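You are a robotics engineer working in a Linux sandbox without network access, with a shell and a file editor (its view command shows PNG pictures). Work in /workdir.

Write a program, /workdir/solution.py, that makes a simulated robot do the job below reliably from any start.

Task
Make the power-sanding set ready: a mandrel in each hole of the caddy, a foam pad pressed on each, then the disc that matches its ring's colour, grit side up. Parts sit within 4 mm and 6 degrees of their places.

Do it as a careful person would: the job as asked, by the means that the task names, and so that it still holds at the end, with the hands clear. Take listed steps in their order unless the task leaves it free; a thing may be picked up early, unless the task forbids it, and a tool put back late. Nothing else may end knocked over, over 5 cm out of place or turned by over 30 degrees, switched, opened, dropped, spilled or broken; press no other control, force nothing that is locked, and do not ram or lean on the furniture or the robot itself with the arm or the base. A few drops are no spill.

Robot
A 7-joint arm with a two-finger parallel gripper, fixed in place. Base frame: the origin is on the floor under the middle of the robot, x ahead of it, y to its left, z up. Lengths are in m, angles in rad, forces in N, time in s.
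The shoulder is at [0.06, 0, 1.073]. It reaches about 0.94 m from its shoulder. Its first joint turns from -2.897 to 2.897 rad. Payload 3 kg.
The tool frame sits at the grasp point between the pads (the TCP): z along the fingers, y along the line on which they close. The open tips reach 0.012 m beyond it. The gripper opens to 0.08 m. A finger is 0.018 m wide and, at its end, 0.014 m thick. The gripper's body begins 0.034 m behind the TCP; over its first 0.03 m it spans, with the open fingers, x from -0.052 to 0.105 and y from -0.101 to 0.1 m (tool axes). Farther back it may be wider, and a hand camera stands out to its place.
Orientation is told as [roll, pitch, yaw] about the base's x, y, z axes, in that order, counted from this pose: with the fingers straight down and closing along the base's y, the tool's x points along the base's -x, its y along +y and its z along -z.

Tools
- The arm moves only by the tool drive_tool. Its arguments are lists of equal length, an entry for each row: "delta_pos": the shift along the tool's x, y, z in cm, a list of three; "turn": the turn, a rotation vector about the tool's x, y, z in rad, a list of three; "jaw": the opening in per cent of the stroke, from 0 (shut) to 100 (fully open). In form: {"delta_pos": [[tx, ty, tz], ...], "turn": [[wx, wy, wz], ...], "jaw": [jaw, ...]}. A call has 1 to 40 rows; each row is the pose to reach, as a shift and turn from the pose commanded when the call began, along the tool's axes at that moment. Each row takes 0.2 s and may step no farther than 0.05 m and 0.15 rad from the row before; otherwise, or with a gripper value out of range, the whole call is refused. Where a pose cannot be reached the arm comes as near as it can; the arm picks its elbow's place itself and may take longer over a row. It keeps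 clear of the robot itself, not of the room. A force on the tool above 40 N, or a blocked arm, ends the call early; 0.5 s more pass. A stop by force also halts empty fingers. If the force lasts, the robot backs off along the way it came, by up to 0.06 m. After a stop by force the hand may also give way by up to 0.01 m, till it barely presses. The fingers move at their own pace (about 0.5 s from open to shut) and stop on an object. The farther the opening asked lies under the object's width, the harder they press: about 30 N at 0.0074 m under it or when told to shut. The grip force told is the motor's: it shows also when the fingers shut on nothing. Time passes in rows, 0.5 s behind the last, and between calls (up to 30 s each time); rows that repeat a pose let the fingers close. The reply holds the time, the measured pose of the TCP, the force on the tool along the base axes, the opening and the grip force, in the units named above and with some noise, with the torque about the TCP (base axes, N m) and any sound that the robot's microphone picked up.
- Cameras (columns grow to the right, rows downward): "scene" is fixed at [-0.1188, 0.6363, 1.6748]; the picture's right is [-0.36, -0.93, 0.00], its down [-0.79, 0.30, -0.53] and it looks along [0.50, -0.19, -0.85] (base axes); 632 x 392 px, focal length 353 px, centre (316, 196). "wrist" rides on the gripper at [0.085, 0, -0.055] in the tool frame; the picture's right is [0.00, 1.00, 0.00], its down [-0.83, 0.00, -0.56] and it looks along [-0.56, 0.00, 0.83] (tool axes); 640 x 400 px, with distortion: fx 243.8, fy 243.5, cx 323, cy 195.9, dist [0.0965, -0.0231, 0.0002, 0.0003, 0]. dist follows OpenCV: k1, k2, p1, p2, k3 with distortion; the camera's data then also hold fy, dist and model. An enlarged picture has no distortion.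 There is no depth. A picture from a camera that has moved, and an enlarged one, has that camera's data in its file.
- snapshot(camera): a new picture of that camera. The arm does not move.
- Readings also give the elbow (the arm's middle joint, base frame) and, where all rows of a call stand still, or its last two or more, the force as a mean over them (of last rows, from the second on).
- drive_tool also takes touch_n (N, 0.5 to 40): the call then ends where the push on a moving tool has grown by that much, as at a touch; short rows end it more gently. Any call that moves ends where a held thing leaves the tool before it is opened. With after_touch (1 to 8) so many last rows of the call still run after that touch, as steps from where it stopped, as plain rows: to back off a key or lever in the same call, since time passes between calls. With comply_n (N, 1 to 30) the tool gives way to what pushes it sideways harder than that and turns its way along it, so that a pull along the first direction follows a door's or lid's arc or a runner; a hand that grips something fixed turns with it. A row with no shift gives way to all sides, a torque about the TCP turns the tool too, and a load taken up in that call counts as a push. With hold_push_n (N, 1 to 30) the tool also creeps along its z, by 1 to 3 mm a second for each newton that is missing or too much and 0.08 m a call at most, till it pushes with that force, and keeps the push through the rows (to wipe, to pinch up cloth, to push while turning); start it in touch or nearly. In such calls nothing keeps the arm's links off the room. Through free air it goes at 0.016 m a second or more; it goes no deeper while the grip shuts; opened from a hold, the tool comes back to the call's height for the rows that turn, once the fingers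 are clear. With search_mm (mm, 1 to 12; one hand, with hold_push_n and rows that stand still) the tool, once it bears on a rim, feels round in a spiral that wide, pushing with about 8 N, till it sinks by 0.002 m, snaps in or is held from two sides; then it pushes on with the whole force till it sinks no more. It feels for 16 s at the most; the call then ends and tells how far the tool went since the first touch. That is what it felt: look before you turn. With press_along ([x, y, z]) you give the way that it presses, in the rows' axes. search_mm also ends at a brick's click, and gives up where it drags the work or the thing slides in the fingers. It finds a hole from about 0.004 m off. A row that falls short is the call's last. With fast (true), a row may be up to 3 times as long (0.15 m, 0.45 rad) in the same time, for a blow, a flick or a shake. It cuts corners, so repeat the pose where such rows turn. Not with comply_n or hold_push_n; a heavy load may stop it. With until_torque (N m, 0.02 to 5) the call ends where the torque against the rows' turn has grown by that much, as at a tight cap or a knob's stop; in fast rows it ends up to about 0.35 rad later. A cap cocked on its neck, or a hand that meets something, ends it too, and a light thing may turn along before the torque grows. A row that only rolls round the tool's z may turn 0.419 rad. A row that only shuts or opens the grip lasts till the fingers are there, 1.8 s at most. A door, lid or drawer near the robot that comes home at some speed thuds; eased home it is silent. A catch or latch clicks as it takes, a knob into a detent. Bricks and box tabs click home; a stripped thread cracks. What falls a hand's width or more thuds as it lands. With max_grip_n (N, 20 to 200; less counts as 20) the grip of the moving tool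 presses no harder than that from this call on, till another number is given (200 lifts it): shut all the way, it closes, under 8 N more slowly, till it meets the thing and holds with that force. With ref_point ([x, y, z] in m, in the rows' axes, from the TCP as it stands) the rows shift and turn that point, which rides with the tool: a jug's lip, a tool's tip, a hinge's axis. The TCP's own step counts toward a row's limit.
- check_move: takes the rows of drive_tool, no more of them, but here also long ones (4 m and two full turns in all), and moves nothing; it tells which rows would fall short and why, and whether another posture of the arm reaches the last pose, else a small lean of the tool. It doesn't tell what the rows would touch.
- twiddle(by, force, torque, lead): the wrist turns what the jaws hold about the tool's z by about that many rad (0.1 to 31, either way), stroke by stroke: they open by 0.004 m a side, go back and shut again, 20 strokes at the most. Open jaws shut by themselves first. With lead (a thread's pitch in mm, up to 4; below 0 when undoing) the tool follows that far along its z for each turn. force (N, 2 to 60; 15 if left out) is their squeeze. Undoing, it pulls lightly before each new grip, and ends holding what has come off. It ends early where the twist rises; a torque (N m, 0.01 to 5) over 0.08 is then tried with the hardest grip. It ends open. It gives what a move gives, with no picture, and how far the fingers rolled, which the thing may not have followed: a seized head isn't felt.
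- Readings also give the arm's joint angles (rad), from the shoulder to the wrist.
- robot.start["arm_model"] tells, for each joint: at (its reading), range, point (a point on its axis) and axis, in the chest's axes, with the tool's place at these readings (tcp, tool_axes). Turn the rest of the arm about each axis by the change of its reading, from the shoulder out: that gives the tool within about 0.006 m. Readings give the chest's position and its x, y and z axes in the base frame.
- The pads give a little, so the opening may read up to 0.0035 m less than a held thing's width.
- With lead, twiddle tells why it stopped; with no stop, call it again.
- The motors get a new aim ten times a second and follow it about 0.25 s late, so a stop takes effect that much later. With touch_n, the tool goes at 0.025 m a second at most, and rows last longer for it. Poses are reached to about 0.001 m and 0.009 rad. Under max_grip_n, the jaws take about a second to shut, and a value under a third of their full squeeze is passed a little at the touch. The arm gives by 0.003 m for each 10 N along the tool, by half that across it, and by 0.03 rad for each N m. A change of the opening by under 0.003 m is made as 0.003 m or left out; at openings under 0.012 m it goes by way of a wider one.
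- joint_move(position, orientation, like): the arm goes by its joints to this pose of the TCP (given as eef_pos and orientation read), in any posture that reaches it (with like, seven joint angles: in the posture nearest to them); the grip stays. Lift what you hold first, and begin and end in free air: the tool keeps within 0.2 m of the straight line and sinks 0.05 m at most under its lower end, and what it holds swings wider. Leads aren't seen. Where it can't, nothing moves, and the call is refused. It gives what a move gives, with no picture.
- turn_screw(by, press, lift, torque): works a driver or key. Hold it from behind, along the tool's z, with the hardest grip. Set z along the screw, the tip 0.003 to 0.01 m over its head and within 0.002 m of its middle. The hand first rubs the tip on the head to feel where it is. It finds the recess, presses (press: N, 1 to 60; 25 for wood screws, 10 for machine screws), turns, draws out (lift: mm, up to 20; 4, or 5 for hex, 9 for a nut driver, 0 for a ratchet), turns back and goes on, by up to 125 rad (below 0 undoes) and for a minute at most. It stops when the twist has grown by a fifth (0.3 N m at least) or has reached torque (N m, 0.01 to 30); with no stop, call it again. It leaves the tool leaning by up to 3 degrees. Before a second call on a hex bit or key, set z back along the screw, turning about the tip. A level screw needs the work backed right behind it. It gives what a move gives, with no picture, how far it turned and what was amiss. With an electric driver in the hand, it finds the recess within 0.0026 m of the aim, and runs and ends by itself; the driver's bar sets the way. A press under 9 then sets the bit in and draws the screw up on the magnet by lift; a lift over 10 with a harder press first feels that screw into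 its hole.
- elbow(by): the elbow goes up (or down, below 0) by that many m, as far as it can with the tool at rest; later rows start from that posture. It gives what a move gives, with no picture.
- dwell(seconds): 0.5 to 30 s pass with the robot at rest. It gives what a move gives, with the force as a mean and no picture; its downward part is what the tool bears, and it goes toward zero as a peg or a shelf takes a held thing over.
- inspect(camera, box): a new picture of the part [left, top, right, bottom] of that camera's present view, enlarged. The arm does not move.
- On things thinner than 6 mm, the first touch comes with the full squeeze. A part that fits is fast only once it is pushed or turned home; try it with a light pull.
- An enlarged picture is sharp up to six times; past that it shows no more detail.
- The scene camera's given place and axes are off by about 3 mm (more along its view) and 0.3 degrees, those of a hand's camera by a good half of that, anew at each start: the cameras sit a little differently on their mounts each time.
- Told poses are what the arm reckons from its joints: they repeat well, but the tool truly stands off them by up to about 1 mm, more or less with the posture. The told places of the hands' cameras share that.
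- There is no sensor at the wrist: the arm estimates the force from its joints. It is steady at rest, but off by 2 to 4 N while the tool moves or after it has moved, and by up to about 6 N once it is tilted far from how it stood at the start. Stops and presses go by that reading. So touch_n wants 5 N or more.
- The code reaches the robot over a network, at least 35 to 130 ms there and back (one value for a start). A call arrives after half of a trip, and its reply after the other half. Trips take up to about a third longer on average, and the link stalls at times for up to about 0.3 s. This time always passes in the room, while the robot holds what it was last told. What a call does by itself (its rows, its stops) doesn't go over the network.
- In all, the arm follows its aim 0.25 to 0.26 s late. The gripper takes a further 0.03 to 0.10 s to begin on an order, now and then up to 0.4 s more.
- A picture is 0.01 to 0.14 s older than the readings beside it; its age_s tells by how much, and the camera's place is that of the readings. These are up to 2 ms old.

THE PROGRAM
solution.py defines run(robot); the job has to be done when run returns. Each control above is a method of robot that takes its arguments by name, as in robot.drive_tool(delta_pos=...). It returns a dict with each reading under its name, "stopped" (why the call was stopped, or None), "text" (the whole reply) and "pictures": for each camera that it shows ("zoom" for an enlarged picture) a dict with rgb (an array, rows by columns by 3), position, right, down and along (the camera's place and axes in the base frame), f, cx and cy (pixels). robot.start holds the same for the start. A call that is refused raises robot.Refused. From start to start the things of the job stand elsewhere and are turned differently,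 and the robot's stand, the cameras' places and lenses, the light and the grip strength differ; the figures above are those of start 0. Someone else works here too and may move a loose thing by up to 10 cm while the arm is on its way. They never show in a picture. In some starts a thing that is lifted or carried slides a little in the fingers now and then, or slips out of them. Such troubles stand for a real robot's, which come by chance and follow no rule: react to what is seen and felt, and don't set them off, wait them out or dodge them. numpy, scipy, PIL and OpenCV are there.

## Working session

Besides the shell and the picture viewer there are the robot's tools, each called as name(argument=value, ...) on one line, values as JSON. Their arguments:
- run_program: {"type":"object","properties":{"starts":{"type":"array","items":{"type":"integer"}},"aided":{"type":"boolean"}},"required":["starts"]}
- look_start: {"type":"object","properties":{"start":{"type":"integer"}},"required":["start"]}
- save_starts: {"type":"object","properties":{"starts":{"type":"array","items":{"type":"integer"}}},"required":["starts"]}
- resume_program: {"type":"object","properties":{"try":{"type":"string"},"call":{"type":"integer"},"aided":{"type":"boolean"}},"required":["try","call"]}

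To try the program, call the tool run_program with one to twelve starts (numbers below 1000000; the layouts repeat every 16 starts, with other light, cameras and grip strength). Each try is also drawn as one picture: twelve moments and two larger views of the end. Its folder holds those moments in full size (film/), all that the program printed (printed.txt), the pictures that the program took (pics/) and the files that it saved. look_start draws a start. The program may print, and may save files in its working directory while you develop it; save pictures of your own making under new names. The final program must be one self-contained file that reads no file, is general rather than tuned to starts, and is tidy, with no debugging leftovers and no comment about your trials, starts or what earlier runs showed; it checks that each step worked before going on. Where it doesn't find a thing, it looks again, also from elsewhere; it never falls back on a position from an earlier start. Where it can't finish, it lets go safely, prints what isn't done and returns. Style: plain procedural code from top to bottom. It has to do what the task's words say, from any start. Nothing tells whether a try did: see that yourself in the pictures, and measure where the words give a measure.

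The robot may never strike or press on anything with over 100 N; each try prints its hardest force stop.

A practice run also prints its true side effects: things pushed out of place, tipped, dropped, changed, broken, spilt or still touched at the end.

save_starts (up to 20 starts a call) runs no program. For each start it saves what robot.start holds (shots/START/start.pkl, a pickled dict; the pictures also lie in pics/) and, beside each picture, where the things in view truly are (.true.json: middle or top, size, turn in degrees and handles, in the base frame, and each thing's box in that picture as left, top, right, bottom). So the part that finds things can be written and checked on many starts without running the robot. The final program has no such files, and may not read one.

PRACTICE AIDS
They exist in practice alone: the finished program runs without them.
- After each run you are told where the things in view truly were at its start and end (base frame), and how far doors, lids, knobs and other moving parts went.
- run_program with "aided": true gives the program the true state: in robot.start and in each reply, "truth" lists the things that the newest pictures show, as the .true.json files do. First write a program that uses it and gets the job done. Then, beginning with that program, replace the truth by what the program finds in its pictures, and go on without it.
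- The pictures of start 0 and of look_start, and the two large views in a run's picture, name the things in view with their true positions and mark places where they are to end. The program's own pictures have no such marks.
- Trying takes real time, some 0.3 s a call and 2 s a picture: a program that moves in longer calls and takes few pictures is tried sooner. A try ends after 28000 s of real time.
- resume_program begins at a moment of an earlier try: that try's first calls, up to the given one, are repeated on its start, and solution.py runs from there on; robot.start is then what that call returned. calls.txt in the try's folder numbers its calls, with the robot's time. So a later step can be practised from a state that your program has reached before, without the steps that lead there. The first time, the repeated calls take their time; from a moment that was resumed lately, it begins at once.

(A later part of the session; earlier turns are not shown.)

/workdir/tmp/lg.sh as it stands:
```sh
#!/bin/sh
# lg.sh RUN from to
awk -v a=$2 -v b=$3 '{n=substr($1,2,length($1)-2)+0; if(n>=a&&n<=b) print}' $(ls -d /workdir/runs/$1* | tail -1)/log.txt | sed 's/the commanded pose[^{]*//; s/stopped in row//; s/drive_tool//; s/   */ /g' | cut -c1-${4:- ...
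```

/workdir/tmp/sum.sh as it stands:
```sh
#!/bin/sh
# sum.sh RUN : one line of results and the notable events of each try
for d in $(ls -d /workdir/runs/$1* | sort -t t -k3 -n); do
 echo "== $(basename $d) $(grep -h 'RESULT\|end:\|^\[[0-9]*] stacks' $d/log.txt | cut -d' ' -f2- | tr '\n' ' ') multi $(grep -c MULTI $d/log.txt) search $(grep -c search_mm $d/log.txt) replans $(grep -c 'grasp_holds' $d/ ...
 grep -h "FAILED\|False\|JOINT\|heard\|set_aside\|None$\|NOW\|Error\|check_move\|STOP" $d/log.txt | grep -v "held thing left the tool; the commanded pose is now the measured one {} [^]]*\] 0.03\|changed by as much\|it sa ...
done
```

run_program(starts=[2014,2011,2021,2024,2025,2026,2027,2028,2029,2030,2031,2032], aided=true)

```text
start 2014: the program ran to its end; ended at 895 s after 791 calls; force stops 0; side effects: none; picture: runs/063_start2014/film.png
truly, at the start (base frame, m): mandrel caddy middle [0.676, 0.028, 0.758], turned -88.0 degrees; sanding mandrel middle [0.589, 0.447, 0.763], turned 105.0 degrees; foam pad middle [0.515, -0.137, 0.752], turned -41.0 degrees; abrasive disc middle [0.81, -0.258, 0.76], turned -90.0 degrees; sanding mandrel middle [0.622, 0.211, 0.772], turned -4.0 degrees; foam pad middle [0.539, -0.415, 0.746], turned 106.0 degrees; abrasive disc middle [0.734, -0.176, 0.76], turned -90.0 degrees; sanding mandrel middle [0.702, 0.345, 0.772], turned -90.0 degrees; foam pad middle [0.582, -0.34, 0.755], turned -90.0 degrees; abrasive disc middle [0.81, -0.34, 0.76], turned -90.0 degrees; sanding mandrel middle [0.533, 0.238, 0.763], turned -126.0 degrees; foam pad middle [0.658, -0.176, 0.755], turned -90.0 degrees; abrasive disc middle [0.734, -0.34, 0.76], turned -90.0 degrees; sanding mandrel middle [0.697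, 0.442, 0.763], turned -127.0 degrees; foam pad middle [0.721, -0.416, 0.746], turned -76.0 degrees; abrasive disc middle [0.734, -0.258, 0.76], turned -90.0 degrees
truly, at the end (base frame, m): mandrel caddy middle [0.676, 0.028, 0.758], turned -88.0 degrees; sanding mandrel middle [0.638, 0.026, 0.776], turned 66.0 degrees; foam pad middle [0.731, 0.031, 0.805], turned 23.0 degrees; abrasive disc middle [0.727, 0.111, 0.814], turned -89.0 degrees; sanding mandrel middle [0.727, 0.11, 0.776], turned -19.0 degrees; foam pad middle [0.638, 0.027, 0.805], turned 153.0 degrees; abrasive disc middle [0.731, 0.031, 0.814], turned -89.0 degrees; sanding mandrel middle [0.635, 0.107, 0.776], turned -135.0 degrees; foam pad middle [0.635, 0.107, 0.805], turned -45.0 degrees; abrasive disc middle [0.733, -0.049, 0.814], turned -90.0 degrees; sanding mandrel middle [0.734, -0.05, 0.776], turned -156.0 degrees; foam pad middle [0.734, -0.05, 0.805], turned -82.0 degrees; abrasive disc middle [0.635, 0.108, 0.813], turned -75.0 degrees; sanding mandrel middle [0.642, -0.054, 0.776], turned -165.0 degrees; foam pad middle [0.727, 0.111, 0.805], turned -41.0 degrees; abrasive disc middle [0.639, 0.027, 0.814], turned -75.0 degrees

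start 2011: the program ran to its end; ended at 916 s after 796 calls; force stops 0; side effects: none; picture: runs/063_start2011/film.png
truly, at the start (base frame, m): mandrel caddy middle [0.355, 0.405, 0.758], turned -54.0 degrees; sanding mandrel middle [0.034, 0.626, 0.763], turned 42.0 degrees; foam pad middle [0.437, 0.184, 0.755], turned -47.0 degrees; abrasive disc middle [0.659, 0.281, 0.76], turned -47.0 degrees; sanding mandrel middle [0.109, 0.486, 0.772], turned 26.0 degrees; foam pad middle [0.488, 0.037, 0.752], turned -49.0 degrees; abrasive disc middle [0.548, 0.288, 0.76], turned -47.0 degrees; sanding mandrel middle [0.085, 0.72, 0.763], turned 148.0 degrees; foam pad middle [0.488, 0.246, 0.755], turned 14.0 degrees; abrasive disc middle [0.716, 0.221, 0.76], turned -47.0 degrees; sanding mandrel middle [0.203, 0.568, 0.772], turned -45.0 degrees; foam pad middle [0.361, 0.169, 0.752], turned -143.0 degrees; abrasive disc middle [0.66, 0.169, 0.76], turned -47.0 degrees; sanding mandrel middle [0.199, 0.692, 0.772], turned -45.0 degrees; foam pad middle [0.549, 0.177, 0.755], turned -47.0 degrees; abrasive disc middle [0.604, 0.229, 0.76], turned -47.0 degrees
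truly, at the end (base frame, m): mandrel caddy middle [0.355, 0.405, 0.758], turned -54.0 degrees; sanding mandrel middle [0.324, 0.384, 0.776], turned -23.0 degrees; foam pad middle [0.446, 0.373, 0.805], turned -32.0 degrees; abrasive disc middle [0.352, 0.503, 0.814], turned -10.0 degrees; sanding mandrel middle [0.445, 0.372, 0.776], turned -13.0 degrees; foam pad middle [0.352, 0.503, 0.805], turned 49.0 degrees; abrasive disc middle [0.4, 0.438, 0.814], turned -24.0 degrees; sanding mandrel middle [0.371, 0.319, 0.776], turned 105.0 degrees; foam pad middle [0.4, 0.438, 0.805], turned 113.0 degrees; abrasive disc middle [0.446, 0.373, 0.813], turned -10.0 degrees; sanding mandrel middle [0.399, 0.437, 0.776], turned -68.0 degrees; foam pad middle [0.372, 0.319, 0.805], turned -63.0 degrees; abrasive disc middle [0.277, 0.45, 0.813], turned -17.0 degrees; sanding mandrel middle [0.277, 0.449, 0.776], turned -37.0 degrees; foam pad middle [0.278, 0.448, 0.805], turned -33.0 degrees; abrasive disc middle [0.326, 0.384, 0.814], turned -47.0 degrees

start 2021: the program ran to its end; ended at 901 s after 740 calls; force stops 0; side effects: none; picture: runs/063_start2021/film.png
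truly, at the start (base frame, m): mandrel caddy middle [0.394, 0.28, 0.758], turned -149.0 degrees; sanding mandrel middle [0.091, 0.592, 0.763], turned 165.0 degrees; foam pad middle [0.498, 0.053, 0.755], turned 71.0 degrees; abrasive disc middle [0.739, 0.2, 0.76], turned -47.0 degrees; sanding mandrel middle [0.091, 0.474, 0.772], turned 119.0 degrees; foam pad middle [0.594, -0.019, 0.755], turned 36.0 degrees; abrasive disc middle [0.627, 0.208, 0.76], turned -47.0 degrees; sanding mandrel middle [0.169, 0.667, 0.763], turned -49.0 degrees; foam pad middle [0.651, -0.075, 0.751], turned -109.0 degrees; abrasive disc middle [0.794, 0.139, 0.76], turned -47.0 degrees; sanding mandrel middle [0.274, 0.478, 0.772], turned -49.0 degrees; foam pad middle [0.571, 0.156, 0.755], turned -47.0 degrees; abrasive disc middle [0.739, 0.088, 0.76], turned -47.0 degrees; sanding mandrel middle [0.239, 0.577, 0.772], turned -105.0 degrees; foam pad middle [0.627, 0.096, 0.755], turned -47.0 degrees; abrasive disc middle [0.683, 0.148, 0.76], turned -47.0 degrees
truly, at the end (base frame, m): mandrel caddy middle [0.394, 0.279, 0.758], turned -148.0 degrees; sanding mandrel middle [0.307, 0.27, 0.776], turned 126.0 degrees; foam pad middle [0.424, 0.234, 0.805], turned 124.0 degrees; abrasive disc middle [0.492, 0.275, 0.813], turned -32.0 degrees; foam pad middle [0.354, 0.192, 0.805], turned -162.0 degrees; abrasive disc middle [0.424, 0.234, 0.814], turned -54.0 degrees; sanding mandrel middle [0.355, 0.192, 0.776], turned -112.0 degrees; foam pad middle [0.491, 0.276, 0.805], turned -70.0 degrees; abrasive disc middle [0.355, 0.192, 0.814], turned -25.0 degrees; sanding mandrel middle [0.443, 0.354, 0.776], turned -71.0 degrees; foam pad middle [0.375, 0.312, 0.805], turned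 -15.0 degrees; abrasive disc middle [0.442, 0.354, 0.814], turned 13.0 degrees; sanding mandrel middle [0.375, 0.312, 0.776], turned -127.0 degrees; foam pad middle [0.306, 0.271, 0.805], turned 46.0 degrees; abrasive disc middle [0.376, 0.311, 0.814], turned -15.0 degrees; sanding mandrel middle [0.491, 0.276, 0.776], turned -78.0 degrees

start 2024: the program ran to its end; ended at 875 s after 763 calls; force stops 0; side effects: none; picture: runs/063_start2024/film.png
truly, at the start (base frame, m): mandrel caddy middle [0.546, 0.291, 0.758], turned -126.0 degrees; sanding mandrel middle [0.272, 0.401, 0.772], turned 2.0 degrees; foam pad middle [0.553, 0.075, 0.755], turned 133.0 degrees; abrasive disc middle [0.82, 0.185, 0.76], turned -45.0 degrees; sanding mandrel middle [0.124, 0.474, 0.763], turned -140.0 degrees; foam pad middle [0.63, 0.018, 0.755], turned -92.0 degrees; abrasive disc middle [0.709, 0.189, 0.76], turned -45.0 degrees; sanding mandrel middle [0.225, 0.551, 0.763], turned 73.0 degrees; foam pad middle [0.732, -0.088, 0.753], turned -48.0 degrees; abrasive disc middle [0.878, 0.126, 0.76], turned -45.0 degrees; sanding mandrel middle [0.367, 0.348, 0.757], turned -150.0 degrees; foam pad middle [0.655, 0.136, 0.755], turned -45.0 degrees; abrasive disc middle [0.824, 0.073, 0.76], turned -45.0 degrees; sanding mandrel middle [0.347, 0.664, 0.763], turned 136.0 degrees; foam pad middle [0.713, 0.077, 0.755], turned -45.0 degrees; abrasive disc middle [0.766, 0.131, 0.76], turned -45.0 degrees
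truly, at the end (base frame, m): mandrel caddy middle [0.546, 0.291, 0.758], turned -126.0 degrees; sanding mandrel middle [0.637, 0.324, 0.776], turned -28.0 degrees; foam pad middle [0.516, 0.313, 0.805], turned 163.0 degrees; abrasive disc middle [0.637, 0.325, 0.813], turned -30.0 degrees; sanding mandrel middle [0.543, 0.195, 0.776], turned 159.0 degrees; foam pad middle [0.638, 0.325, 0.805], turned -62.0 degrees; abrasive disc middle [0.592, 0.26, 0.814], turned -54.0 degrees; sanding mandrel middle [0.563, 0.378, 0.776], turned 33.0 degrees; foam pad middle [0.563, 0.378, 0.805], turned 16.0 degrees; abrasive disc middle [0.543, 0.195, 0.814], turned -112.0 degrees; sanding mandrel middle [0.59, 0.26, 0.776], turned 7.0 degrees; foam pad middle [0.59, 0.26, 0.805], turned -30.0 degrees; abrasive disc middle [0.563, 0.378, 0.814], turned -15.0 degrees; sanding mandrel middle [0.469, 0.249, 0.776], turned 12.0 degrees; foam pad middle [0.544, 0.195, 0.805], turned -29.0 degrees; abrasive disc middle [0.516, 0.313, 0.814], turned -38.0 degrees

start 2025: the program ran to its end; ended at 880 s after 750 calls; force stops 0; side effects: none; picture: runs/063_start2025/film.png
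truly, at the start (base frame, m): mandrel caddy middle [0.49, 0.395, 0.758], turned -44.0 degrees; sanding mandrel middle [0.181, 0.598, 0.772], turned -33.0 degrees; foam pad middle [0.562, 0.195, 0.755], turned 172.0 degrees; abrasive disc middle [0.79, 0.285, 0.76], turned -45.0 degrees; sanding mandrel middle [0.261, 0.42, 0.763], turned 9.0 degrees; foam pad middle [0.634, 0.138, 0.755], turned 20.0 degrees; abrasive disc middle [0.679, 0.289, 0.76], turned -45.0 degrees; sanding mandrel middle [0.228, 0.682, 0.757], turned -118.0 degrees; foam pad middle [0.693, 0.014, 0.755], turned 177.0 degrees; abrasive disc middle [0.848, 0.227, 0.76], turned -45.0 degrees; sanding mandrel middle [0.385, 0.54, 0.772], turned 41.0 degrees; foam pad middle [0.625, 0.235, 0.755], turned -45.0 degrees; abrasive disc middle [0.795, 0.173, 0.76], turned -45.0 degrees; sanding mandrel middle [0.304, 0.762, 0.763], turned -88.0 degrees; foam pad middle [0.75, 0.072, 0.755], turned -37.0 degrees; abrasive disc middle [0.737, 0.231, 0.76], turned -45.0 degrees
truly, at the end (base frame, m): mandrel caddy middle [0.49, 0.395, 0.758], turned -44.0 degrees; sanding mandrel middle [0.463, 0.368, 0.776], turned -70.0 degrees; foam pad middle [0.47, 0.489, 0.805], turned -162.0 degrees; abrasive disc middle [0.469, 0.488, 0.813], turned -15.0 degrees; sanding mandrel middle [0.406, 0.423, 0.776], turned -7.0 degrees; foam pad middle [0.527, 0.434, 0.805], turned 50.0 degrees; abrasive disc middle [0.526, 0.434, 0.814], turned -44.0 degrees; sanding mandrel middle [0.586, 0.378, 0.776], turned -122.0 degrees; foam pad middle [0.463, 0.367, 0.805], turned 178.0 degrees; abrasive disc middle [0.584, 0.379, 0.814], turned -37.0 degrees; sanding mandrel middle [0.528, 0.434, 0.776], turned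 26.0 degrees; foam pad middle [0.586, 0.38, 0.805], turned -42.0 degrees; abrasive disc middle [0.406, 0.424, 0.813], turned -37.0 degrees; sanding mandrel middle [0.47, 0.489, 0.776], turned -130.0 degrees; foam pad middle [0.523, 0.312, 0.805], turned 11.0 degrees; abrasive disc middle [0.464, 0.369, 0.814], turned -22.0 degrees

start 2026: the program ran to its end; ended at 878 s after 737 calls; force stops 0; side effects: none; picture: runs/063_start2026/film.png
truly, at the start (base frame, m): mandrel caddy middle [0.341, 0.383, 0.758], turned -57.0 degrees; sanding mandrel middle [0.053, 0.642, 0.763], turned 161.0 degrees; foam pad middle [0.389, 0.171, 0.755], turned -132.0 degrees; abrasive disc middle [0.649, 0.285, 0.76], turned -45.0 degrees; sanding mandrel middle [0.082, 0.448, 0.763], turned 134.0 degrees; foam pad middle [0.472, 0.111, 0.755], turned 9.0 degrees; abrasive disc middle [0.537, 0.289, 0.76], turned -45.0 degrees; sanding mandrel middle [0.229, 0.713, 0.772], turned 85.0 degrees; foam pad middle [0.495, 0.228, 0.755], turned -139.0 degrees; abrasive disc middle [0.707, 0.227, 0.76], turned -45.0 degrees; sanding mandrel middle [0.026, 0.515, 0.763], turned -2.0 degrees; foam pad middle [0.568, -0.022, 0.746], turned -90.0 degrees; abrasive disc middle [0.653, 0.173, 0.76], turned -45.0 degrees; sanding mandrel middle [0.166, 0.77, 0.763], turned -106.0 degrees; foam pad middle [0.573, 0.147, 0.755], turned 33.0 degrees; abrasive disc middle [0.595, 0.231, 0.76], turned -45.0 degrees
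truly, at the end (base frame, m): mandrel caddy middle [0.341, 0.383, 0.758], turned -57.0 degrees; sanding mandrel middle [0.31, 0.363, 0.776], turned 124.0 degrees; foam pad middle [0.429, 0.347, 0.805], turned -110.0 degrees; abrasive disc middle [0.343, 0.48, 0.814], turned -15.0 degrees; sanding mandrel middle [0.387, 0.413, 0.776], turned 96.0 degrees; foam pad middle [0.265, 0.43, 0.805], turned 54.0 degrees; abrasive disc middle [0.386, 0.413, 0.814], turned -52.0 degrees; sanding mandrel middle [0.265, 0.43, 0.776], turned 63.0 degrees; foam pad middle [0.386, 0.412, 0.805], turned -117.0 degrees; abrasive disc middle [0.429, 0.346, 0.814], turned -8.0 degrees; sanding mandrel middle [0.43, 0.346, 0.776], turned -56.0 degrees; foam pad middle [0.342, 0.48, 0.805], turned -33.0 degrees; abrasive disc middle [0.264, 0.43, 0.813], turned -7.0 degrees; sanding mandrel middle [0.353, 0.296, 0.776], turned -143.0 degrees; foam pad middle [0.31, 0.363, 0.805], turned 64.0 degrees; abrasive disc middle [0.31, 0.362, 0.814], turned -45.0 degrees

start 2027: the program ran to its end; ended at 924 s after 791 calls; force stops 0; side effects: none; picture: runs/063_start2027/film.png
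truly, at the start (base frame, m): mandrel caddy middle [0.354, 0.405, 0.758], turned -54.0 degrees; sanding mandrel middle [0.034, 0.626, 0.763], turned 42.0 degrees; foam pad middle [0.437, 0.184, 0.755], turned -47.0 degrees; abrasive disc middle [0.659, 0.281, 0.76], turned -47.0 degrees; sanding mandrel middle [0.109, 0.487, 0.772], turned 26.0 degrees; foam pad middle [0.488, 0.037, 0.752], turned -49.0 degrees; abrasive disc middle [0.548, 0.289, 0.76], turned -47.0 degrees; sanding mandrel middle [0.085, 0.72, 0.763], turned 148.0 degrees; foam pad middle [0.488, 0.246, 0.755], turned 14.0 degrees; abrasive disc middle [0.715, 0.222, 0.76], turned -47.0 degrees; sanding mandrel middle [0.203, 0.568, 0.772], turned -45.0 degrees; foam pad middle [0.361, 0.169, 0.752], turned -143.0 degrees; abrasive disc middle [0.66, 0.169, 0.76], turned -47.0 degrees; sanding mandrel middle [0.199, 0.692, 0.772], turned -45.0 degrees; foam pad middle [0.549, 0.177, 0.755], turned -47.0 degrees; abrasive disc middle [0.604, 0.229, 0.76], turned -47.0 degrees
truly, at the end (base frame, m): mandrel caddy middle [0.354, 0.406, 0.758], turned -54.0 degrees; sanding mandrel middle [0.371, 0.319, 0.776], turned -134.0 degrees; foam pad middle [0.399, 0.438, 0.805], turned 1.0 degrees; abrasive disc middle [0.351, 0.503, 0.814], turned -16.0 degrees; sanding mandrel middle [0.398, 0.437, 0.776], turned -3.0 degrees; foam pad middle [0.446, 0.373, 0.805], turned -5.0 degrees; abrasive disc middle [0.4, 0.439, 0.813], turned -23.0 degrees; sanding mandrel middle [0.324, 0.384, 0.776], turned 111.0 degrees; foam pad middle [0.277, 0.449, 0.805], turned 35.0 degrees; abrasive disc middle [0.445, 0.373, 0.814], turned -17.0 degrees; sanding mandrel middle [0.352, 0.502, 0.776], turned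 -60.0 degrees; foam pad middle [0.352, 0.503, 0.805], turned -113.0 degrees; abrasive disc middle [0.277, 0.449, 0.814], turned 29.0 degrees; sanding mandrel middle [0.277, 0.449, 0.776], turned -37.0 degrees; foam pad middle [0.324, 0.386, 0.805], turned -39.0 degrees; abrasive disc middle [0.323, 0.385, 0.814], turned -17.0 degrees

start 2028: the program ran to its end; ended at 843 s after 743 calls; force stops 0; side effects: none; picture: runs/063_start2028/film.png
truly, at the start (base frame, m): mandrel caddy middle [0.39, 0.399, 0.758], turned -47.0 degrees; sanding mandrel middle [0.201, 0.603, 0.772], turned -172.0 degrees; foam pad middle [0.466, 0.199, 0.755], turned 165.0 degrees; abrasive disc middle [0.708, 0.298, 0.76], turned -44.0 degrees; sanding mandrel middle [0.159, 0.451, 0.763], turned 178.0 degrees; foam pad middle [0.558, 0.12, 0.755], turned -108.0 degrees; abrasive disc middle [0.596, 0.3, 0.76], turned -44.0 degrees; sanding mandrel middle [0.122, 0.704, 0.763], turned 36.0 degrees; foam pad middle [0.615, 0.04, 0.755], turned 129.0 degrees; abrasive disc middle [0.767, 0.241, 0.76], turned -44.0 degrees; sanding mandrel middle [0.285, 0.576, 0.772], turned -44.0 degrees; foam pad middle [0.525, 0.269, 0.755], turned -57.0 degrees; abrasive disc middle [0.715, 0.187, 0.76], turned -44.0 degrees; sanding mandrel middle [0.195, 0.775, 0.763], turned -124.0 degrees; foam pad middle [0.603, 0.189, 0.755], turned -44.0 degrees; abrasive disc middle [0.655, 0.243, 0.76], turned -44.0 degrees
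truly, at the end (base frame, m): mandrel caddy middle [0.391, 0.399, 0.758], turned -47.0 degrees; sanding mandrel middle [0.308, 0.433, 0.776], turned 172.0 degrees; foam pad middle [0.431, 0.436, 0.805], turned -173.0 degrees; abrasive disc middle [0.375, 0.495, 0.813], turned -13.0 degrees; sanding mandrel middle [0.484, 0.377, 0.776], turned 140.0 degrees; foam pad middle [0.309, 0.434, 0.805], turned -81.0 degrees; abrasive disc middle [0.43, 0.437, 0.813], turned -21.0 degrees; sanding mandrel middle [0.363, 0.374, 0.776], turned 65.0 degrees; foam pad middle [0.416, 0.315, 0.805], turned 134.0 degrees; abrasive disc middle [0.484, 0.377, 0.814], turned -28.0 degrees; sanding mandrel middle [0.43, 0.436, 0.776], turned -68.0 degrees; foam pad middle [0.376, 0.495, 0.805], turned -39.0 degrees; abrasive disc middle [0.308, 0.434, 0.814], turned 1.0 degrees; sanding mandrel middle [0.417, 0.315, 0.776], turned -177.0 degrees; foam pad middle [0.484, 0.377, 0.805], turned -61.0 degrees; abrasive disc middle [0.363, 0.374, 0.813], turned -36.0 degrees

start 2029: the program ran to its end; ended at 880 s after 787 calls; force stops 0; side effects: none; picture: runs/063_start2029/film.png
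truly, at the start (base frame, m): mandrel caddy middle [0.451, 0.45, 0.758], turned 39.0 degrees; sanding mandrel middle [0.256, 0.827, 0.763], turned 115.0 degrees; foam pad middle [0.511, 0.19, 0.755], turned 144.0 degrees; abrasive disc middle [0.755, 0.32, 0.76], turned -45.0 degrees; sanding mandrel middle [0.197, 0.469, 0.763], turned 151.0 degrees; foam pad middle [0.616, 0.13, 0.755], turned -109.0 degrees; abrasive disc middle [0.643, 0.324, 0.76], turned -45.0 degrees; sanding mandrel middle [0.151, 0.732, 0.763], turned -158.0 degrees; foam pad middle [0.658, 0.055, 0.755], turned -149.0 degrees; abrasive disc middle [0.813, 0.262, 0.76], turned -45.0 degrees; sanding mandrel middle [0.283, 0.497, 0.763], turned 144.0 degrees; foam pad middle [0.544, 0.28, 0.755], turned 24.0 degrees; abrasive disc middle [0.759, 0.208, 0.76], turned -45.0 degrees; sanding mandrel middle [0.095, 0.66, 0.763], turned 74.0 degrees; foam pad middle [0.697, 0.166, 0.755], turned 108.0 degrees; abrasive disc middle [0.701, 0.266, 0.76], turned -45.0 degrees
truly, at the end (base frame, m): mandrel caddy middle [0.451, 0.45, 0.758], turned 39.0 degrees; sanding mandrel middle [0.414, 0.371, 0.776], turned 154.0 degrees; foam pad middle [0.418, 0.492, 0.805], turned -179.0 degrees; abrasive disc middle [0.356, 0.443, 0.814], turned -34.0 degrees; sanding mandrel middle [0.418, 0.492, 0.776], turned 83.0 degrees; foam pad middle [0.476, 0.421, 0.805], turned -101.0 degrees; abrasive disc middle [0.418, 0.493, 0.813], turned -45.0 degrees; sanding mandrel middle [0.476, 0.421, 0.776], turned 173.0 degrees; foam pad middle [0.355, 0.442, 0.805], turned -70.0 degrees; abrasive disc middle [0.48, 0.543, 0.814], turned -15.0 degrees; sanding mandrel middle [0.538, 0.471, 0.776], turned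 121.0 degrees; foam pad middle [0.537, 0.472, 0.805], turned 47.0 degrees; abrasive disc middle [0.414, 0.371, 0.813], turned -7.0 degrees; sanding mandrel middle [0.356, 0.442, 0.776], turned 37.0 degrees; foam pad middle [0.413, 0.372, 0.805], turned 100.0 degrees; abrasive disc middle [0.476, 0.421, 0.813], turned -37.0 degrees

start 2030: the program ran to its end; ended at 917 s after 774 calls; force stops 0; side effects: none; picture: runs/063_start2030/film.png
truly, at the start (base frame, m): mandrel caddy middle [0.676, 0.028, 0.758], turned -88.0 degrees; sanding mandrel middle [0.589, 0.447, 0.763], turned 105.0 degrees; foam pad middle [0.515, -0.137, 0.752], turned -41.0 degrees; abrasive disc middle [0.81, -0.258, 0.76], turned -90.0 degrees; sanding mandrel middle [0.622, 0.211, 0.772], turned -4.0 degrees; foam pad middle [0.539, -0.415, 0.746], turned 106.0 degrees; abrasive disc middle [0.734, -0.176, 0.76], turned -90.0 degrees; sanding mandrel middle [0.702, 0.345, 0.772], turned -90.0 degrees; foam pad middle [0.582, -0.34, 0.755], turned -90.0 degrees; abrasive disc middle [0.81, -0.34, 0.76], turned -90.0 degrees; sanding mandrel middle [0.533, 0.238, 0.763], turned -126.0 degrees; foam pad middle [0.658, -0.176, 0.755], turned -90.0 degrees; abrasive disc middle [0.734, -0.34, 0.76], turned -90.0 degrees; sanding mandrel middle [0.697, 0.442, 0.763], turned -127.0 degrees; foam pad middle [0.721, -0.416, 0.746], turned -76.0 degrees; abrasive disc middle [0.734, -0.258, 0.76], turned -90.0 degrees
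truly, at the end (base frame, m): mandrel caddy middle [0.676, 0.028, 0.758], turned -88.0 degrees; sanding mandrel middle [0.638, 0.026, 0.776], turned 66.0 degrees; foam pad middle [0.731, 0.031, 0.805], turned 6.0 degrees; abrasive disc middle [0.727, 0.111, 0.813], turned -89.0 degrees; sanding mandrel middle [0.733, -0.05, 0.776], turned -32.0 degrees; foam pad middle [0.639, 0.026, 0.805], turned 123.0 degrees; abrasive disc middle [0.731, 0.03, 0.814], turned -82.0 degrees; sanding mandrel middle [0.635, 0.106, 0.776], turned -134.0 degrees; foam pad middle [0.635, 0.106, 0.805], turned -45.0 degrees; abrasive disc middle [0.732, -0.05, 0.814], turned -80.0 degrees; sanding mandrel middle [0.73, 0.03, 0.776], turned -151.0 degrees; foam pad middle [0.733, -0.05, 0.805], turned -82.0 degrees; abrasive disc middle [0.635, 0.107, 0.813], turned -90.0 degrees; sanding mandrel middle [0.642, -0.054, 0.776], turned -165.0 degrees; foam pad middle [0.727, 0.11, 0.805], turned -39.0 degrees; abrasive disc middle [0.637, 0.027, 0.814], turned -67.0 degrees

start 2031: the program ran to its end; ended at 953 s after 758 calls; force stops 0; side effects: sm mandrel1 on the floor; picture: runs/063_start2031/film.png
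truly, at the start (base frame, m): mandrel caddy middle [0.625, -0.059, 0.758], turned -177.0 degrees; sanding mandrel middle [0.541, 0.36, 0.763], turned -111.0 degrees; foam pad middle [0.471, -0.251, 0.753], turned -47.0 degrees; abrasive disc middle [0.76, -0.358, 0.76], turned -90.0 degrees; sanding mandrel middle [0.48, 0.197, 0.763], turned 95.0 degrees; foam pad middle [0.532, -0.358, 0.755], turned -90.0 degrees; abrasive disc middle [0.684, -0.276, 0.76], turned -90.0 degrees; sanding mandrel middle [0.66, 0.227, 0.772], turned -93.0 degrees; foam pad middle [0.465, -0.483, 0.752], turned 111.0 degrees; abrasive disc middle [0.76, -0.44, 0.76], turned -90.0 degrees; sanding mandrel middle [0.611, 0.098, 0.772], turned 102.0 degrees; foam pad middle [0.608, -0.276, 0.755], turned -90.0 degrees; abrasive disc middle [0.684, -0.44, 0.76], turned -90.0 degrees; sanding mandrel middle [0.719, 0.341, 0.763], turned -173.0 degrees; foam pad middle [0.608, -0.358, 0.755], turned -90.0 degrees; abrasive disc middle [0.684, -0.358, 0.76], turned -90.0 degrees
truly, at the end (base frame, m): mandrel caddy middle [0.625, -0.059, 0.758], turned -177.0 degrees; sanding mandrel middle [0.624, -0.021, 0.776], turned -163.0 degrees; foam pad middle [0.704, -0.018, 0.805], turned -16.0 degrees; abrasive disc middle [0.709, -0.109, 0.814], turned -90.0 degrees; sanding mandrel middle [0.068, 0.236, 0.014], turned 121.0 degrees; foam pad middle [0.549, -0.116, 0.805], turned -68.0 degrees; abrasive disc middle [0.628, -0.113, 0.814], turned -89.0 degrees; sanding mandrel middle [0.628, -0.113, 0.776], turned -124.0 degrees; foam pad middle [0.709, -0.11, 0.805], turned 155.0 degrees; abrasive disc middle [0.548, -0.117, 0.813], turned -165.0 degrees; sanding mandrel middle [0.708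, -0.11, 0.776], turned 88.0 degrees; foam pad middle [0.628, -0.113, 0.805], turned -89.0 degrees; abrasive disc middle [0.705, -0.017, 0.814], turned -82.0 degrees; sanding mandrel middle [0.548, -0.117, 0.776], turned 149.0 degrees; foam pad middle [0.624, -0.021, 0.805], turned -68.0 degrees; abrasive disc middle [0.626, -0.021, 0.814], turned -90.0 degrees
Not done: the white ring lacks its mandrel, pad, disc.

start 2032: the program ran to its end; ended at 1044 s after 869 calls; force stops 0; side effects: none; picture: runs/063_start2032/film.png
truly, at the start (base frame, m): mandrel caddy middle [0.469, 0.531, 0.758], turned -45.0 degrees; sanding mandrel middle [0.177, 0.798, 0.763], turned 35.0 degrees; foam pad middle [0.464, 0.302, 0.751], turned -124.0 degrees; abrasive disc middle [0.755, 0.391, 0.76], turned -45.0 degrees; sanding mandrel middle [0.307, 0.62, 0.772], turned -126.0 degrees; foam pad middle [0.594, 0.229, 0.755], turned -45.0 degrees; abrasive disc middle [0.643, 0.395, 0.76], turned -45.0 degrees; sanding mandrel middle [0.1, 0.711, 0.763], turned -108.0 degrees; foam pad middle [0.652, 0.171, 0.755], turned -45.0 degrees; abrasive disc middle [0.813, 0.333, 0.76], turned -45.0 degrees; sanding mandrel middle [0.258, 0.49, 0.763], turned -148.0 degrees; foam pad middle [0.534, 0.266, 0.755], turned 130.0 degrees; abrasive disc middle [0.759, 0.279, 0.76], turned -45.0 degrees; sanding mandrel middle [0.269, 0.784, 0.772], turned -50.0 degrees; foam pad middle [0.648, 0.283, 0.755], turned -45.0 degrees; abrasive disc middle [0.701, 0.337, 0.76], turned -45.0 degrees
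truly, at the end (base frame, m): mandrel caddy middle [0.469, 0.53, 0.758], turned -45.0 degrees; sanding mandrel middle [0.564, 0.512, 0.776], turned -36.0 degrees; foam pad middle [0.451, 0.626, 0.805], turned -105.0 degrees; abrasive disc middle [0.45, 0.625, 0.813], turned -45.0 degrees; sanding mandrel middle [0.451, 0.626, 0.776], turned -135.0 degrees; foam pad middle [0.386, 0.56, 0.805], turned -37.0 degrees; abrasive disc middle [0.507, 0.568, 0.814], turned -44.0 degrees; sanding mandrel middle [0.442, 0.504, 0.776], turned -146.0 degrees; foam pad middle [0.441, 0.504, 0.805], turned -66.0 degrees; abrasive disc middle [0.564, 0.513, 0.814], turned -45.0 degrees; sanding mandrel middle [0.386, 0.561, 0.776], turned -157.0 degrees; foam pad middle [0.507, 0.569, 0.805], turned 126.0 degrees; abrasive disc middle [0.386, 0.56, 0.814], turned -22.0 degrees; sanding mandrel middle [0.508, 0.569, 0.776], turned -94.0 degrees; foam pad middle [0.563, 0.513, 0.805], turned -52.0 degrees; abrasive disc middle [0.442, 0.504, 0.814], turned -38.0 degrees
```

```bash
cd /workdir && sh tmp/sum.sh 063 170 8
```

```text
== 063_start2011 stacks [3, 3, 3, 3, 3, 3] end: clock 916.2 cpu 75 RESULT ?22 022 111 213 1?2 11? worst 2.7 mm 0 deg  multi 21 search 0 replans 1
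[266] check_move 15 row 9, 10, 11, 12, 13, (row 9: joint 1 at its end (1 is at the shoulder); short by 0.023 m and 0.052 rad; another posture of the arm 
[267] check_move 15 row 9, 10, 11, 12, 13, (row 9: joint 1 at its end (1 is at the shoulder); short by 0.023 m and 0.052 rad; another posture of the arm 
[268] check_move 17 row 9, 10, 11, 12, 13, (row 9: joint 1, 2 at its end (1 is at the shoulder); short by 0.008 m and 0.017 rad; another posture of the a
[270] check_move 17 row 10, 11, 12, 13, 14 (row 10: joint 1 at its end (1 is at the shoulder); short by 0.013 m and 0.035 rad; another posture of the arm
[271] check_move 17 row 10, 11, 12, 13, 14 (row 10: joint 1 at its end (1 is at the shoulder); short by 0.013 m and 0.035 rad; another posture of the arm
[272] check_move 19 row 11, 12, 13, 14, 15 (row 11: joint 1 at its end (1 is at the shoulder); short by 0.008 m and 0.035 rad; another posture of the arm
[274] check_move 20 row 12, 13, 14, 15, 16 (row 12: joint 1 at its end (1 is at the shoulder); short by 0.006 m and 0.017 rad; another posture of the arm
[275] check_move 20 row 12, 13, 14, 15, 16 (row 12: joint 1 at its end (1 is at the shoulder); short by 0.006 m and 0.017 rad; another posture of the arm
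== 063_start2014 stacks [3, 3, 3, 3, 3, 3] end: clock 894.6 cpu 76 RESULT 011 ?22 111 001 101 1?? worst 1.6 mm 0 deg  multi 20 search 0 replans 1
[598] is_seated False hole 1 share 0.89 off [1.3, 2.4, -0.5] tilt 1.0 ERR [0.2, 0.8, -1.4] truetilt 0
== 063_start2021 stacks [3, 3, 3, 3, 3, 3] end: clock 900.8 cpu 73 RESULT ?12 022 111 1?1 112 22? worst 2.2 mm 0 deg  multi 14 search 1 replans 0
[28] JOINT_MOVE [0.738, 0.143, -0.077, 1.702, 0.007, 1.517, -0.009]
== 063_start2024 stacks [3, 3, 3, 3, 3, 3] end: clock 875.4 cpu 73 RESULT 021 112 111 111 ?11 1?? worst 2.5 mm 0 deg  multi 11 search 1 replans 0
[186] STOP drive_tool {'heard': 'thud, thud, thud'} [0.347, 0.6642, 0.8137] 0.0677
[187] remeasure False black 3 views share 0.33 at [347.6, 664.4, 785.5] tilt 0.4 
[187] reach_for False share 0.33 q [1.6, 1.0, -0.6, 1.4, 0.6, 0.9, -0.0]
[264] JOINT_MOVE [0.614, 0.143, -0.054, 1.702, 0.007, 1.513, -0.007]
[268] remeasure False orange 1 views share -0.06 at [449.5, 547.2, 784.4] tilt 52.5 
== 063_start2025 stacks [3, 3, 3, 3, 3, 3] end: clock 880.0 cpu 77 RESULT 002 112 121 0?1 111 ?2? worst 2.0 mm 0 deg  multi 22 search 1 replans 1
== 063_start2026 stacks [3, 3, 3, 3, 3, 3] end: clock 878.1 cpu 67 RESULT ?11 111 121 112 111 1?? worst 1.9 mm 0 deg  multi 12 search 2 replans 0
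== 063_start2027 stacks [3, 3, 3, 3, 3, 3] end: clock 923.7 cpu 103 RESULT 111 113 ?11 111 121 1?? worst 2.7 mm 0 deg  multi 19 search 1 replans 1
[189] STOP drive_tool {'heard': 'thud, thud'} [0.0319, 0.6267, 0.8134] 0.0677
[193] remeasure False black 4 views share 0.10 at [83.7, 602.0, 802.7] tilt 85.5 
[193] reach_for False share 0.10 q [1.8, 1.0, -0.1, 1.0, -0.5, 1.9, -0.5]
[245] seat FAILED holding True at [-19.1, 726.6, 798.9]
[251] set_aside at [-37.8, 666.6, 817.9]
== 063_start2028 stacks [3, 3, 3, 3, 3, 3] end: clock 843.4 cpu 69 RESULT ?11 111 111 223 1?1 12? worst 2.5 mm 0 deg  multi 22 search 0 replans 0
== 063_start2029 stacks [3, 3, 3, 3, 3, 3] end: clock 879.6 cpu 80 RESULT 102 112 ??1 222 111 11? worst 1.9 mm 0 deg  multi 19 search 0 replans 1
[283] JOINT_MOVE [0.784, 0.147, 0.026, 1.696, -0.005, 1.52, 0.002]
[449] remeasure False orange 3 views share 0.23 at [697.1, 168.9, 759.3] tilt 0.4 
[449] reach_for False share 0.23 q [0.3, 0.7, -0.1, 1.8, 0.1, 0.7, -1.1]
== 063_start2030 stacks [3, 3, 3, 3, 3, 3] end: clock 916.6 cpu 79 RESULT ?01 021 001 111 111 1?? worst 1.5 mm 0 deg  multi 21 search 0 replans 1
[535] STOP row 4: the held thing left the tool; {} [0.8111, -0.3405, 0.7919] 0.0448
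== 063_start2031 stacks [3, 3, 3, 3, 3, 0] end: clock 952.9 cpu 123 RESULT 121 001 021 ?22 113 ??? worst 3.0 mm 0 deg  multi 16 search 1 replans 0
[149] STOP drive_tool {'heard': 'thud, thud, thud'} [0.4803, 0.1961, 0.8145] 0.0681
[150] remeasure False black 3 views share 0.30 at [480.1, 196.5, 786.5] tilt 0.7 
[150] reach_for False share 0.30 q [-0.0, 0.3, 0.4, 2.5, -0.3, 0.4, -0.8]
== 063_start2032 stacks [3, 3, 3, 3, 3, 3] end: clock 1043.7 cpu 93 RESULT 111 111 021 111 111 ??? worst 1.6 mm 0 deg  multi 21 search 3 replans 1
[246] lower_mandrel False off [-4.4, -0.0, 14.1]
[249] seat FAILED holding True at [497.6, 444.9, 843.1]
[256] set_aside at [69.1, 737.3, 810.4]
[469] remeasure False orange 3 views share 0.07 at [652.2, 172.5, 759.9] tilt 0.9 
[469] reach_for False share 0.07 q [0.2, 0.6, 0.1, 2.0, -0.3, 0.4, -2.5]
[540] is_seated False hole 5 share 0.94 off [1.1, -2.2, -0.7] tilt 0.5 
```

View /workdir/runs/063_start2031/film.png

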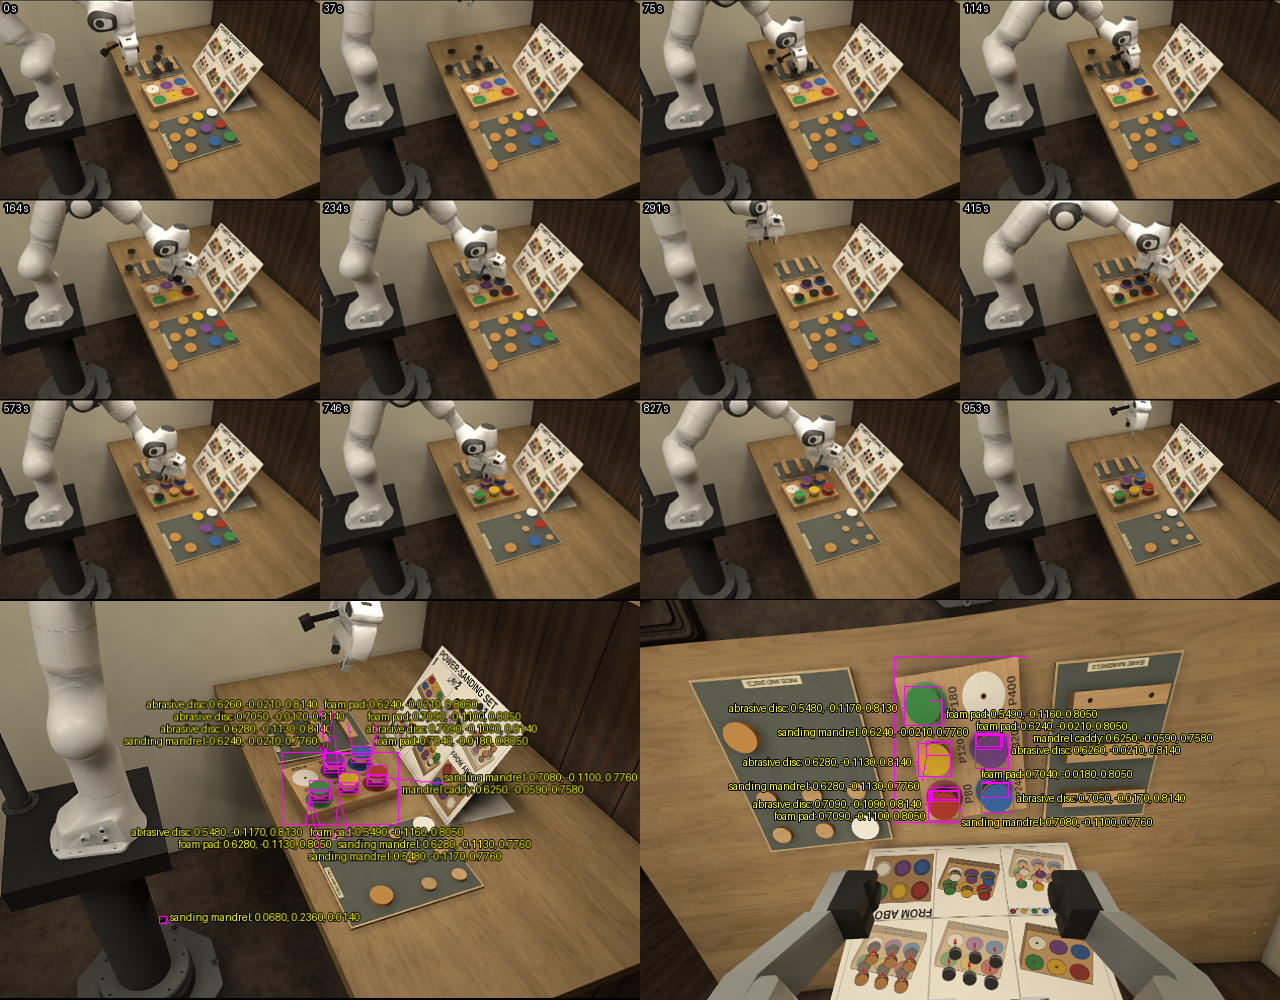

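```bash
cd /workdir && sh tmp/lg.sh 063_start2031 138 158 200; grep -n "^14[3-9]\|^15[0-2]" runs/063_start2031/calls.txt | cut -c1-200; cat tmp/pc.py; ls runs/063_start2031/pics | sed -n 60,75p
```

```text
[138] lower_mandrel True off [2.3, 1.3, -0.8]
[141] is_seated BIAS mandrel -0.67 -0.25 -0.41 aim 0.24 -0.05 0.01 lean 1
[141] is_seated True hole 1 share 0.82 off [0.5, 0.1, -0.4] tilt 0.6 ERR [-0.1, -1.0, -0.9] truetilt 0
[145] remeasure True black 1 views share 0.87 at [480.0, 196.4, 786.5] tilt 0.6 ERR [0.1, -0.4, 0.0] truetilt 0
[145] plan_grasp mandrel black at [480.0, 196.4, 786.5] tilt 0.6 -> lean 0 yaw 57 gap 19.9 stretch 0.383 cost 0.11
[148] remeasure True black 2 views share 0.86 at [480.1, 196.5, 786.5] tilt 0.7 ERR [0.3, -0.5, 0.0] truetilt 0
[149] STOP {'heard': 'thud, thud, thud'} [0.4803, 0.1961, 0.8145] 0.0681
[150] remeasure False black 3 views share 0.30 at [480.1, 196.5, 786.5] tilt 0.7 
[150] reach_for False share 0.30 q [-0.0, 0.3, 0.4, 2.5, -0.3, 0.4, -0.8]
[154] remeasure True black 1 views share 0.89 at [541.3, 359.7, 786.5] tilt 0.1 ERR [0.3, -0.3, 0.0] truetilt 0
[154] plan_grasp mandrel black at [541.3, 359.7, 786.5] tilt 0.1 -> lean 0 yaw 61 gap 32.6 stretch 0.519 cost 0.11
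[157] remeasure True black 2 views share 0.90 at [541.3, 359.7, 786.5] tilt 0.1 ERR [0.3, -0.3, 0.0] truetilt 0
143:143 194.4 s drive_tool
144:144 194.6 s snapshot
145:145 198.0 s inspect
146:146 199.1 s check_move
147:147 200.1 s drive_tool
148:148 200.2 s inspect
149:149 203.9 s drive_tool
150:150 204.0 s inspect
151:151 206.4 s check_move
152:152 208.7 s drive_tool
from lib import *
# pc.py RUN cols width gamma call call ...   (nearest earlier picture of each call)
d=rundir(sys.argv[1]); M=picmap(d)
ns=[max(k for k in M if k<=int(a)) for a in sys.argv[5:]]
sheet([load(M[n])['rgb'] for n in ns],int(sys.argv[2]),int(sys.argv[3]),float(sys.argv[4]),ns); print(ns)
093_zoom.png
095_zoom.json
095_zoom.png
098_zoom.json
098_zoom.png
103_zoom.json
103_zoom.png
108_wrist.json
108_wrist.png
109_zoom.json
109_zoom.png
110_zoom.json
110_zoom.png
112_zoom.json
112_zoom.png
123_zoom.json
```

```bash
cd /workdir/tmp && python3 pc.py 063_start2031 4 400 0.7 144 145 148 150 && cat ev.sh && sh ev.sh 063_start2031 145 153 2>&1 | head -20
```

```text
[144, 145, 148, 150]
#!/bin/sh
# ev.sh RUN from to : the story of the loose parts
/workdir/tmp/lg.sh $1 $2 $3 200 | grep "TOSS\|plan_grasp\|remeasure False\|set_aside\|FAILED\|look_round\|survey\|is_seated [TF]\|reach_for False\|heard\|limit\|NOW\|JOINT" | sed 's/mandrel black //; s/ERR.*true/T/; s/stretch [0-9.]* //; s/share //; s/\.[0-9]\([],]\)/\1/g; s/plan_grasp/pg/; s/remeasure/rm/; s/views//; s/ q \[.*//; s/look_round loose/lr/' | cut -c1-${4:-110}
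[145] pg at [480, 196, 786] tilt 0.6 -> lean 0 yaw 57 gap 19.9 cost 0.11
[149] STOP {'heard': 'thud, thud, thud'} [0.4803, 0.1961, 0.8145] 0.0681
[150] rm False black 3  0.30 at [480, 196, 786] tilt 0.7 
[150] reach_for False 0.30
```

View /workdir/tmp/a.png

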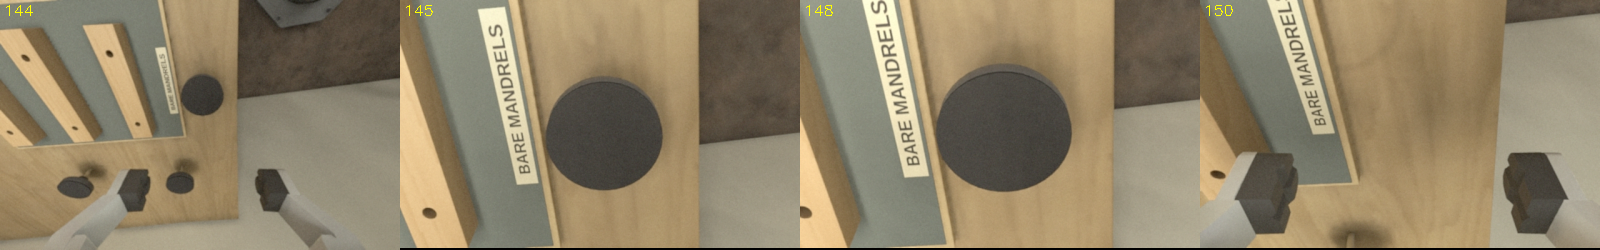

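```bash
cd /workdir && sh tmp/lg.sh 063_start2032 218 262 190; echo; sh tmp/lg.sh 063_start2011 255 300 130 | grep -v check_move
```

```text
[220] remeasure True black 2 views share 0.98 at [395.7, 824.7, 786.1] tilt 1.4 
[222] remeasure True black 3 views share 1.00 at [395.6, 824.8, 786.2] tilt 1.7 
[225] reach_for True share 0.96 q [1.0, 1.5, 0.3, 0.7, -0.8, 0.4, -2.6]
[229] measure_held True share 1.00 top [3.2, -0.3, 3.1] axis [36.1, -0.6] w 35.9 f 15 
[234] follow_caddy True share 0.99 moved 0.8
[235] measure_seat hole 5 [-0.7, -0.6, 0.5]
[236] measure_held True share 1.00 top [3.1, -0.4, 3.1] axis [36.0, -2.0] w 35.9 f 16 
[238] measure_held True share 1.00 top [3.1, -0.5, 3.1] axis [36.0, -2.3] w 35.9 f 16 
[245] stay ['hold_push_n', 'search_mm', 'press_along'] F [-1.7, 0.0, 7.9] z 0.8174
[246] STOP 4: the force on the tool changed by as much as was asked; {} [0.4973, 0.4446, 0.8133] 0.0359
[246] lower_mandrel False off [-4.4, -0.0, 14.1]
[249] measure_held True MULTI share 0.96 top [10.7, -0.1, -4.1] axis [53.3, -2.0] w 35.9 f 16 
[249] seat FAILED holding True at [497.6, 444.9, 843.1]
[256] set_aside at [69.1, 737.3, 810.4]

[255] remeasure True orange 3 views share 0.93 at [360.0, 167.0, 757.3] tilt 14.6 ERR [-0.1, -0.8, -0.5] truetilt 14
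[257] remeasure True orange 4 views share 0.95 at [360.0, 167.1, 757.5] tilt 13.2 ERR [-0.0, -1.0, -0.3] truetilt 14
[260] reach_for True share 0.95 q [2.8, -0.4, -2.5, 2.7, -1.0, 0.3, 0.6]
[265] measure_held True MULTI share 0.96 top [-0.8, -0.2, 4.6] axis [20.0, 0.0] w 36.9 f 9 ERR [0.1, -1.1, 0.2] truetilt 15
[268] travel FAILED to [362.5, 541.9, 839.4] at [360.5, 167.8, 781.6] q [2.6, -0.4, -2.3, 2.7, -0.9, 0.4, 0.5]
[269] measure_held True share 0.95 top [-0.8, 0.4, 4.8] axis [20.1, 0.0] w 36.9 f 9 ERR [0.2, -1.1, 0.0] truetilt 15
[272] travel FAILED to [347.1, 543.1, 839.6] at [361.0, 167.4, 781.7] q [2.6, -0.4, -2.3, 2.7, -0.9, 0.4, 0.5]
[273] measure_held True share 0.96 top [-0.8, 0.4, 4.8] axis [20.1, 0.1] w 36.9 f 9 ERR [0.2, -1.0, 0.0] truetilt 15
[276] travel FAILED to [332.0, 538.1, 839.6] at [361.0, 167.4, 781.7] q [2.6, -0.4, -2.3, 2.7, -0.9, 0.4, 0.5]
[277] measure_held True share 0.96 top [-0.8, 0.4, 4.8] axis [20.1, 0.1] w 36.9 f 9 ERR [0.2, -1.0, 0.0] truetilt 15
[280] travel FAILED to [377.4, 534.7, 839.6] at [361.0, 167.4, 781.7] q [2.6, -0.4, -2.3, 2.7, -0.9, 0.4, 0.5]
[280] seat FAILED holding True at [361.0, 167.4, 781.7]
[285] set_aside at [651.0, -18.3, 806.1]
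[288] JOINT_MOVE [-0.017, 0.147, -0.016, 1.695, 0.002, 1.522, -0.003]
[297] look_round loose [0, 6, 6]
```

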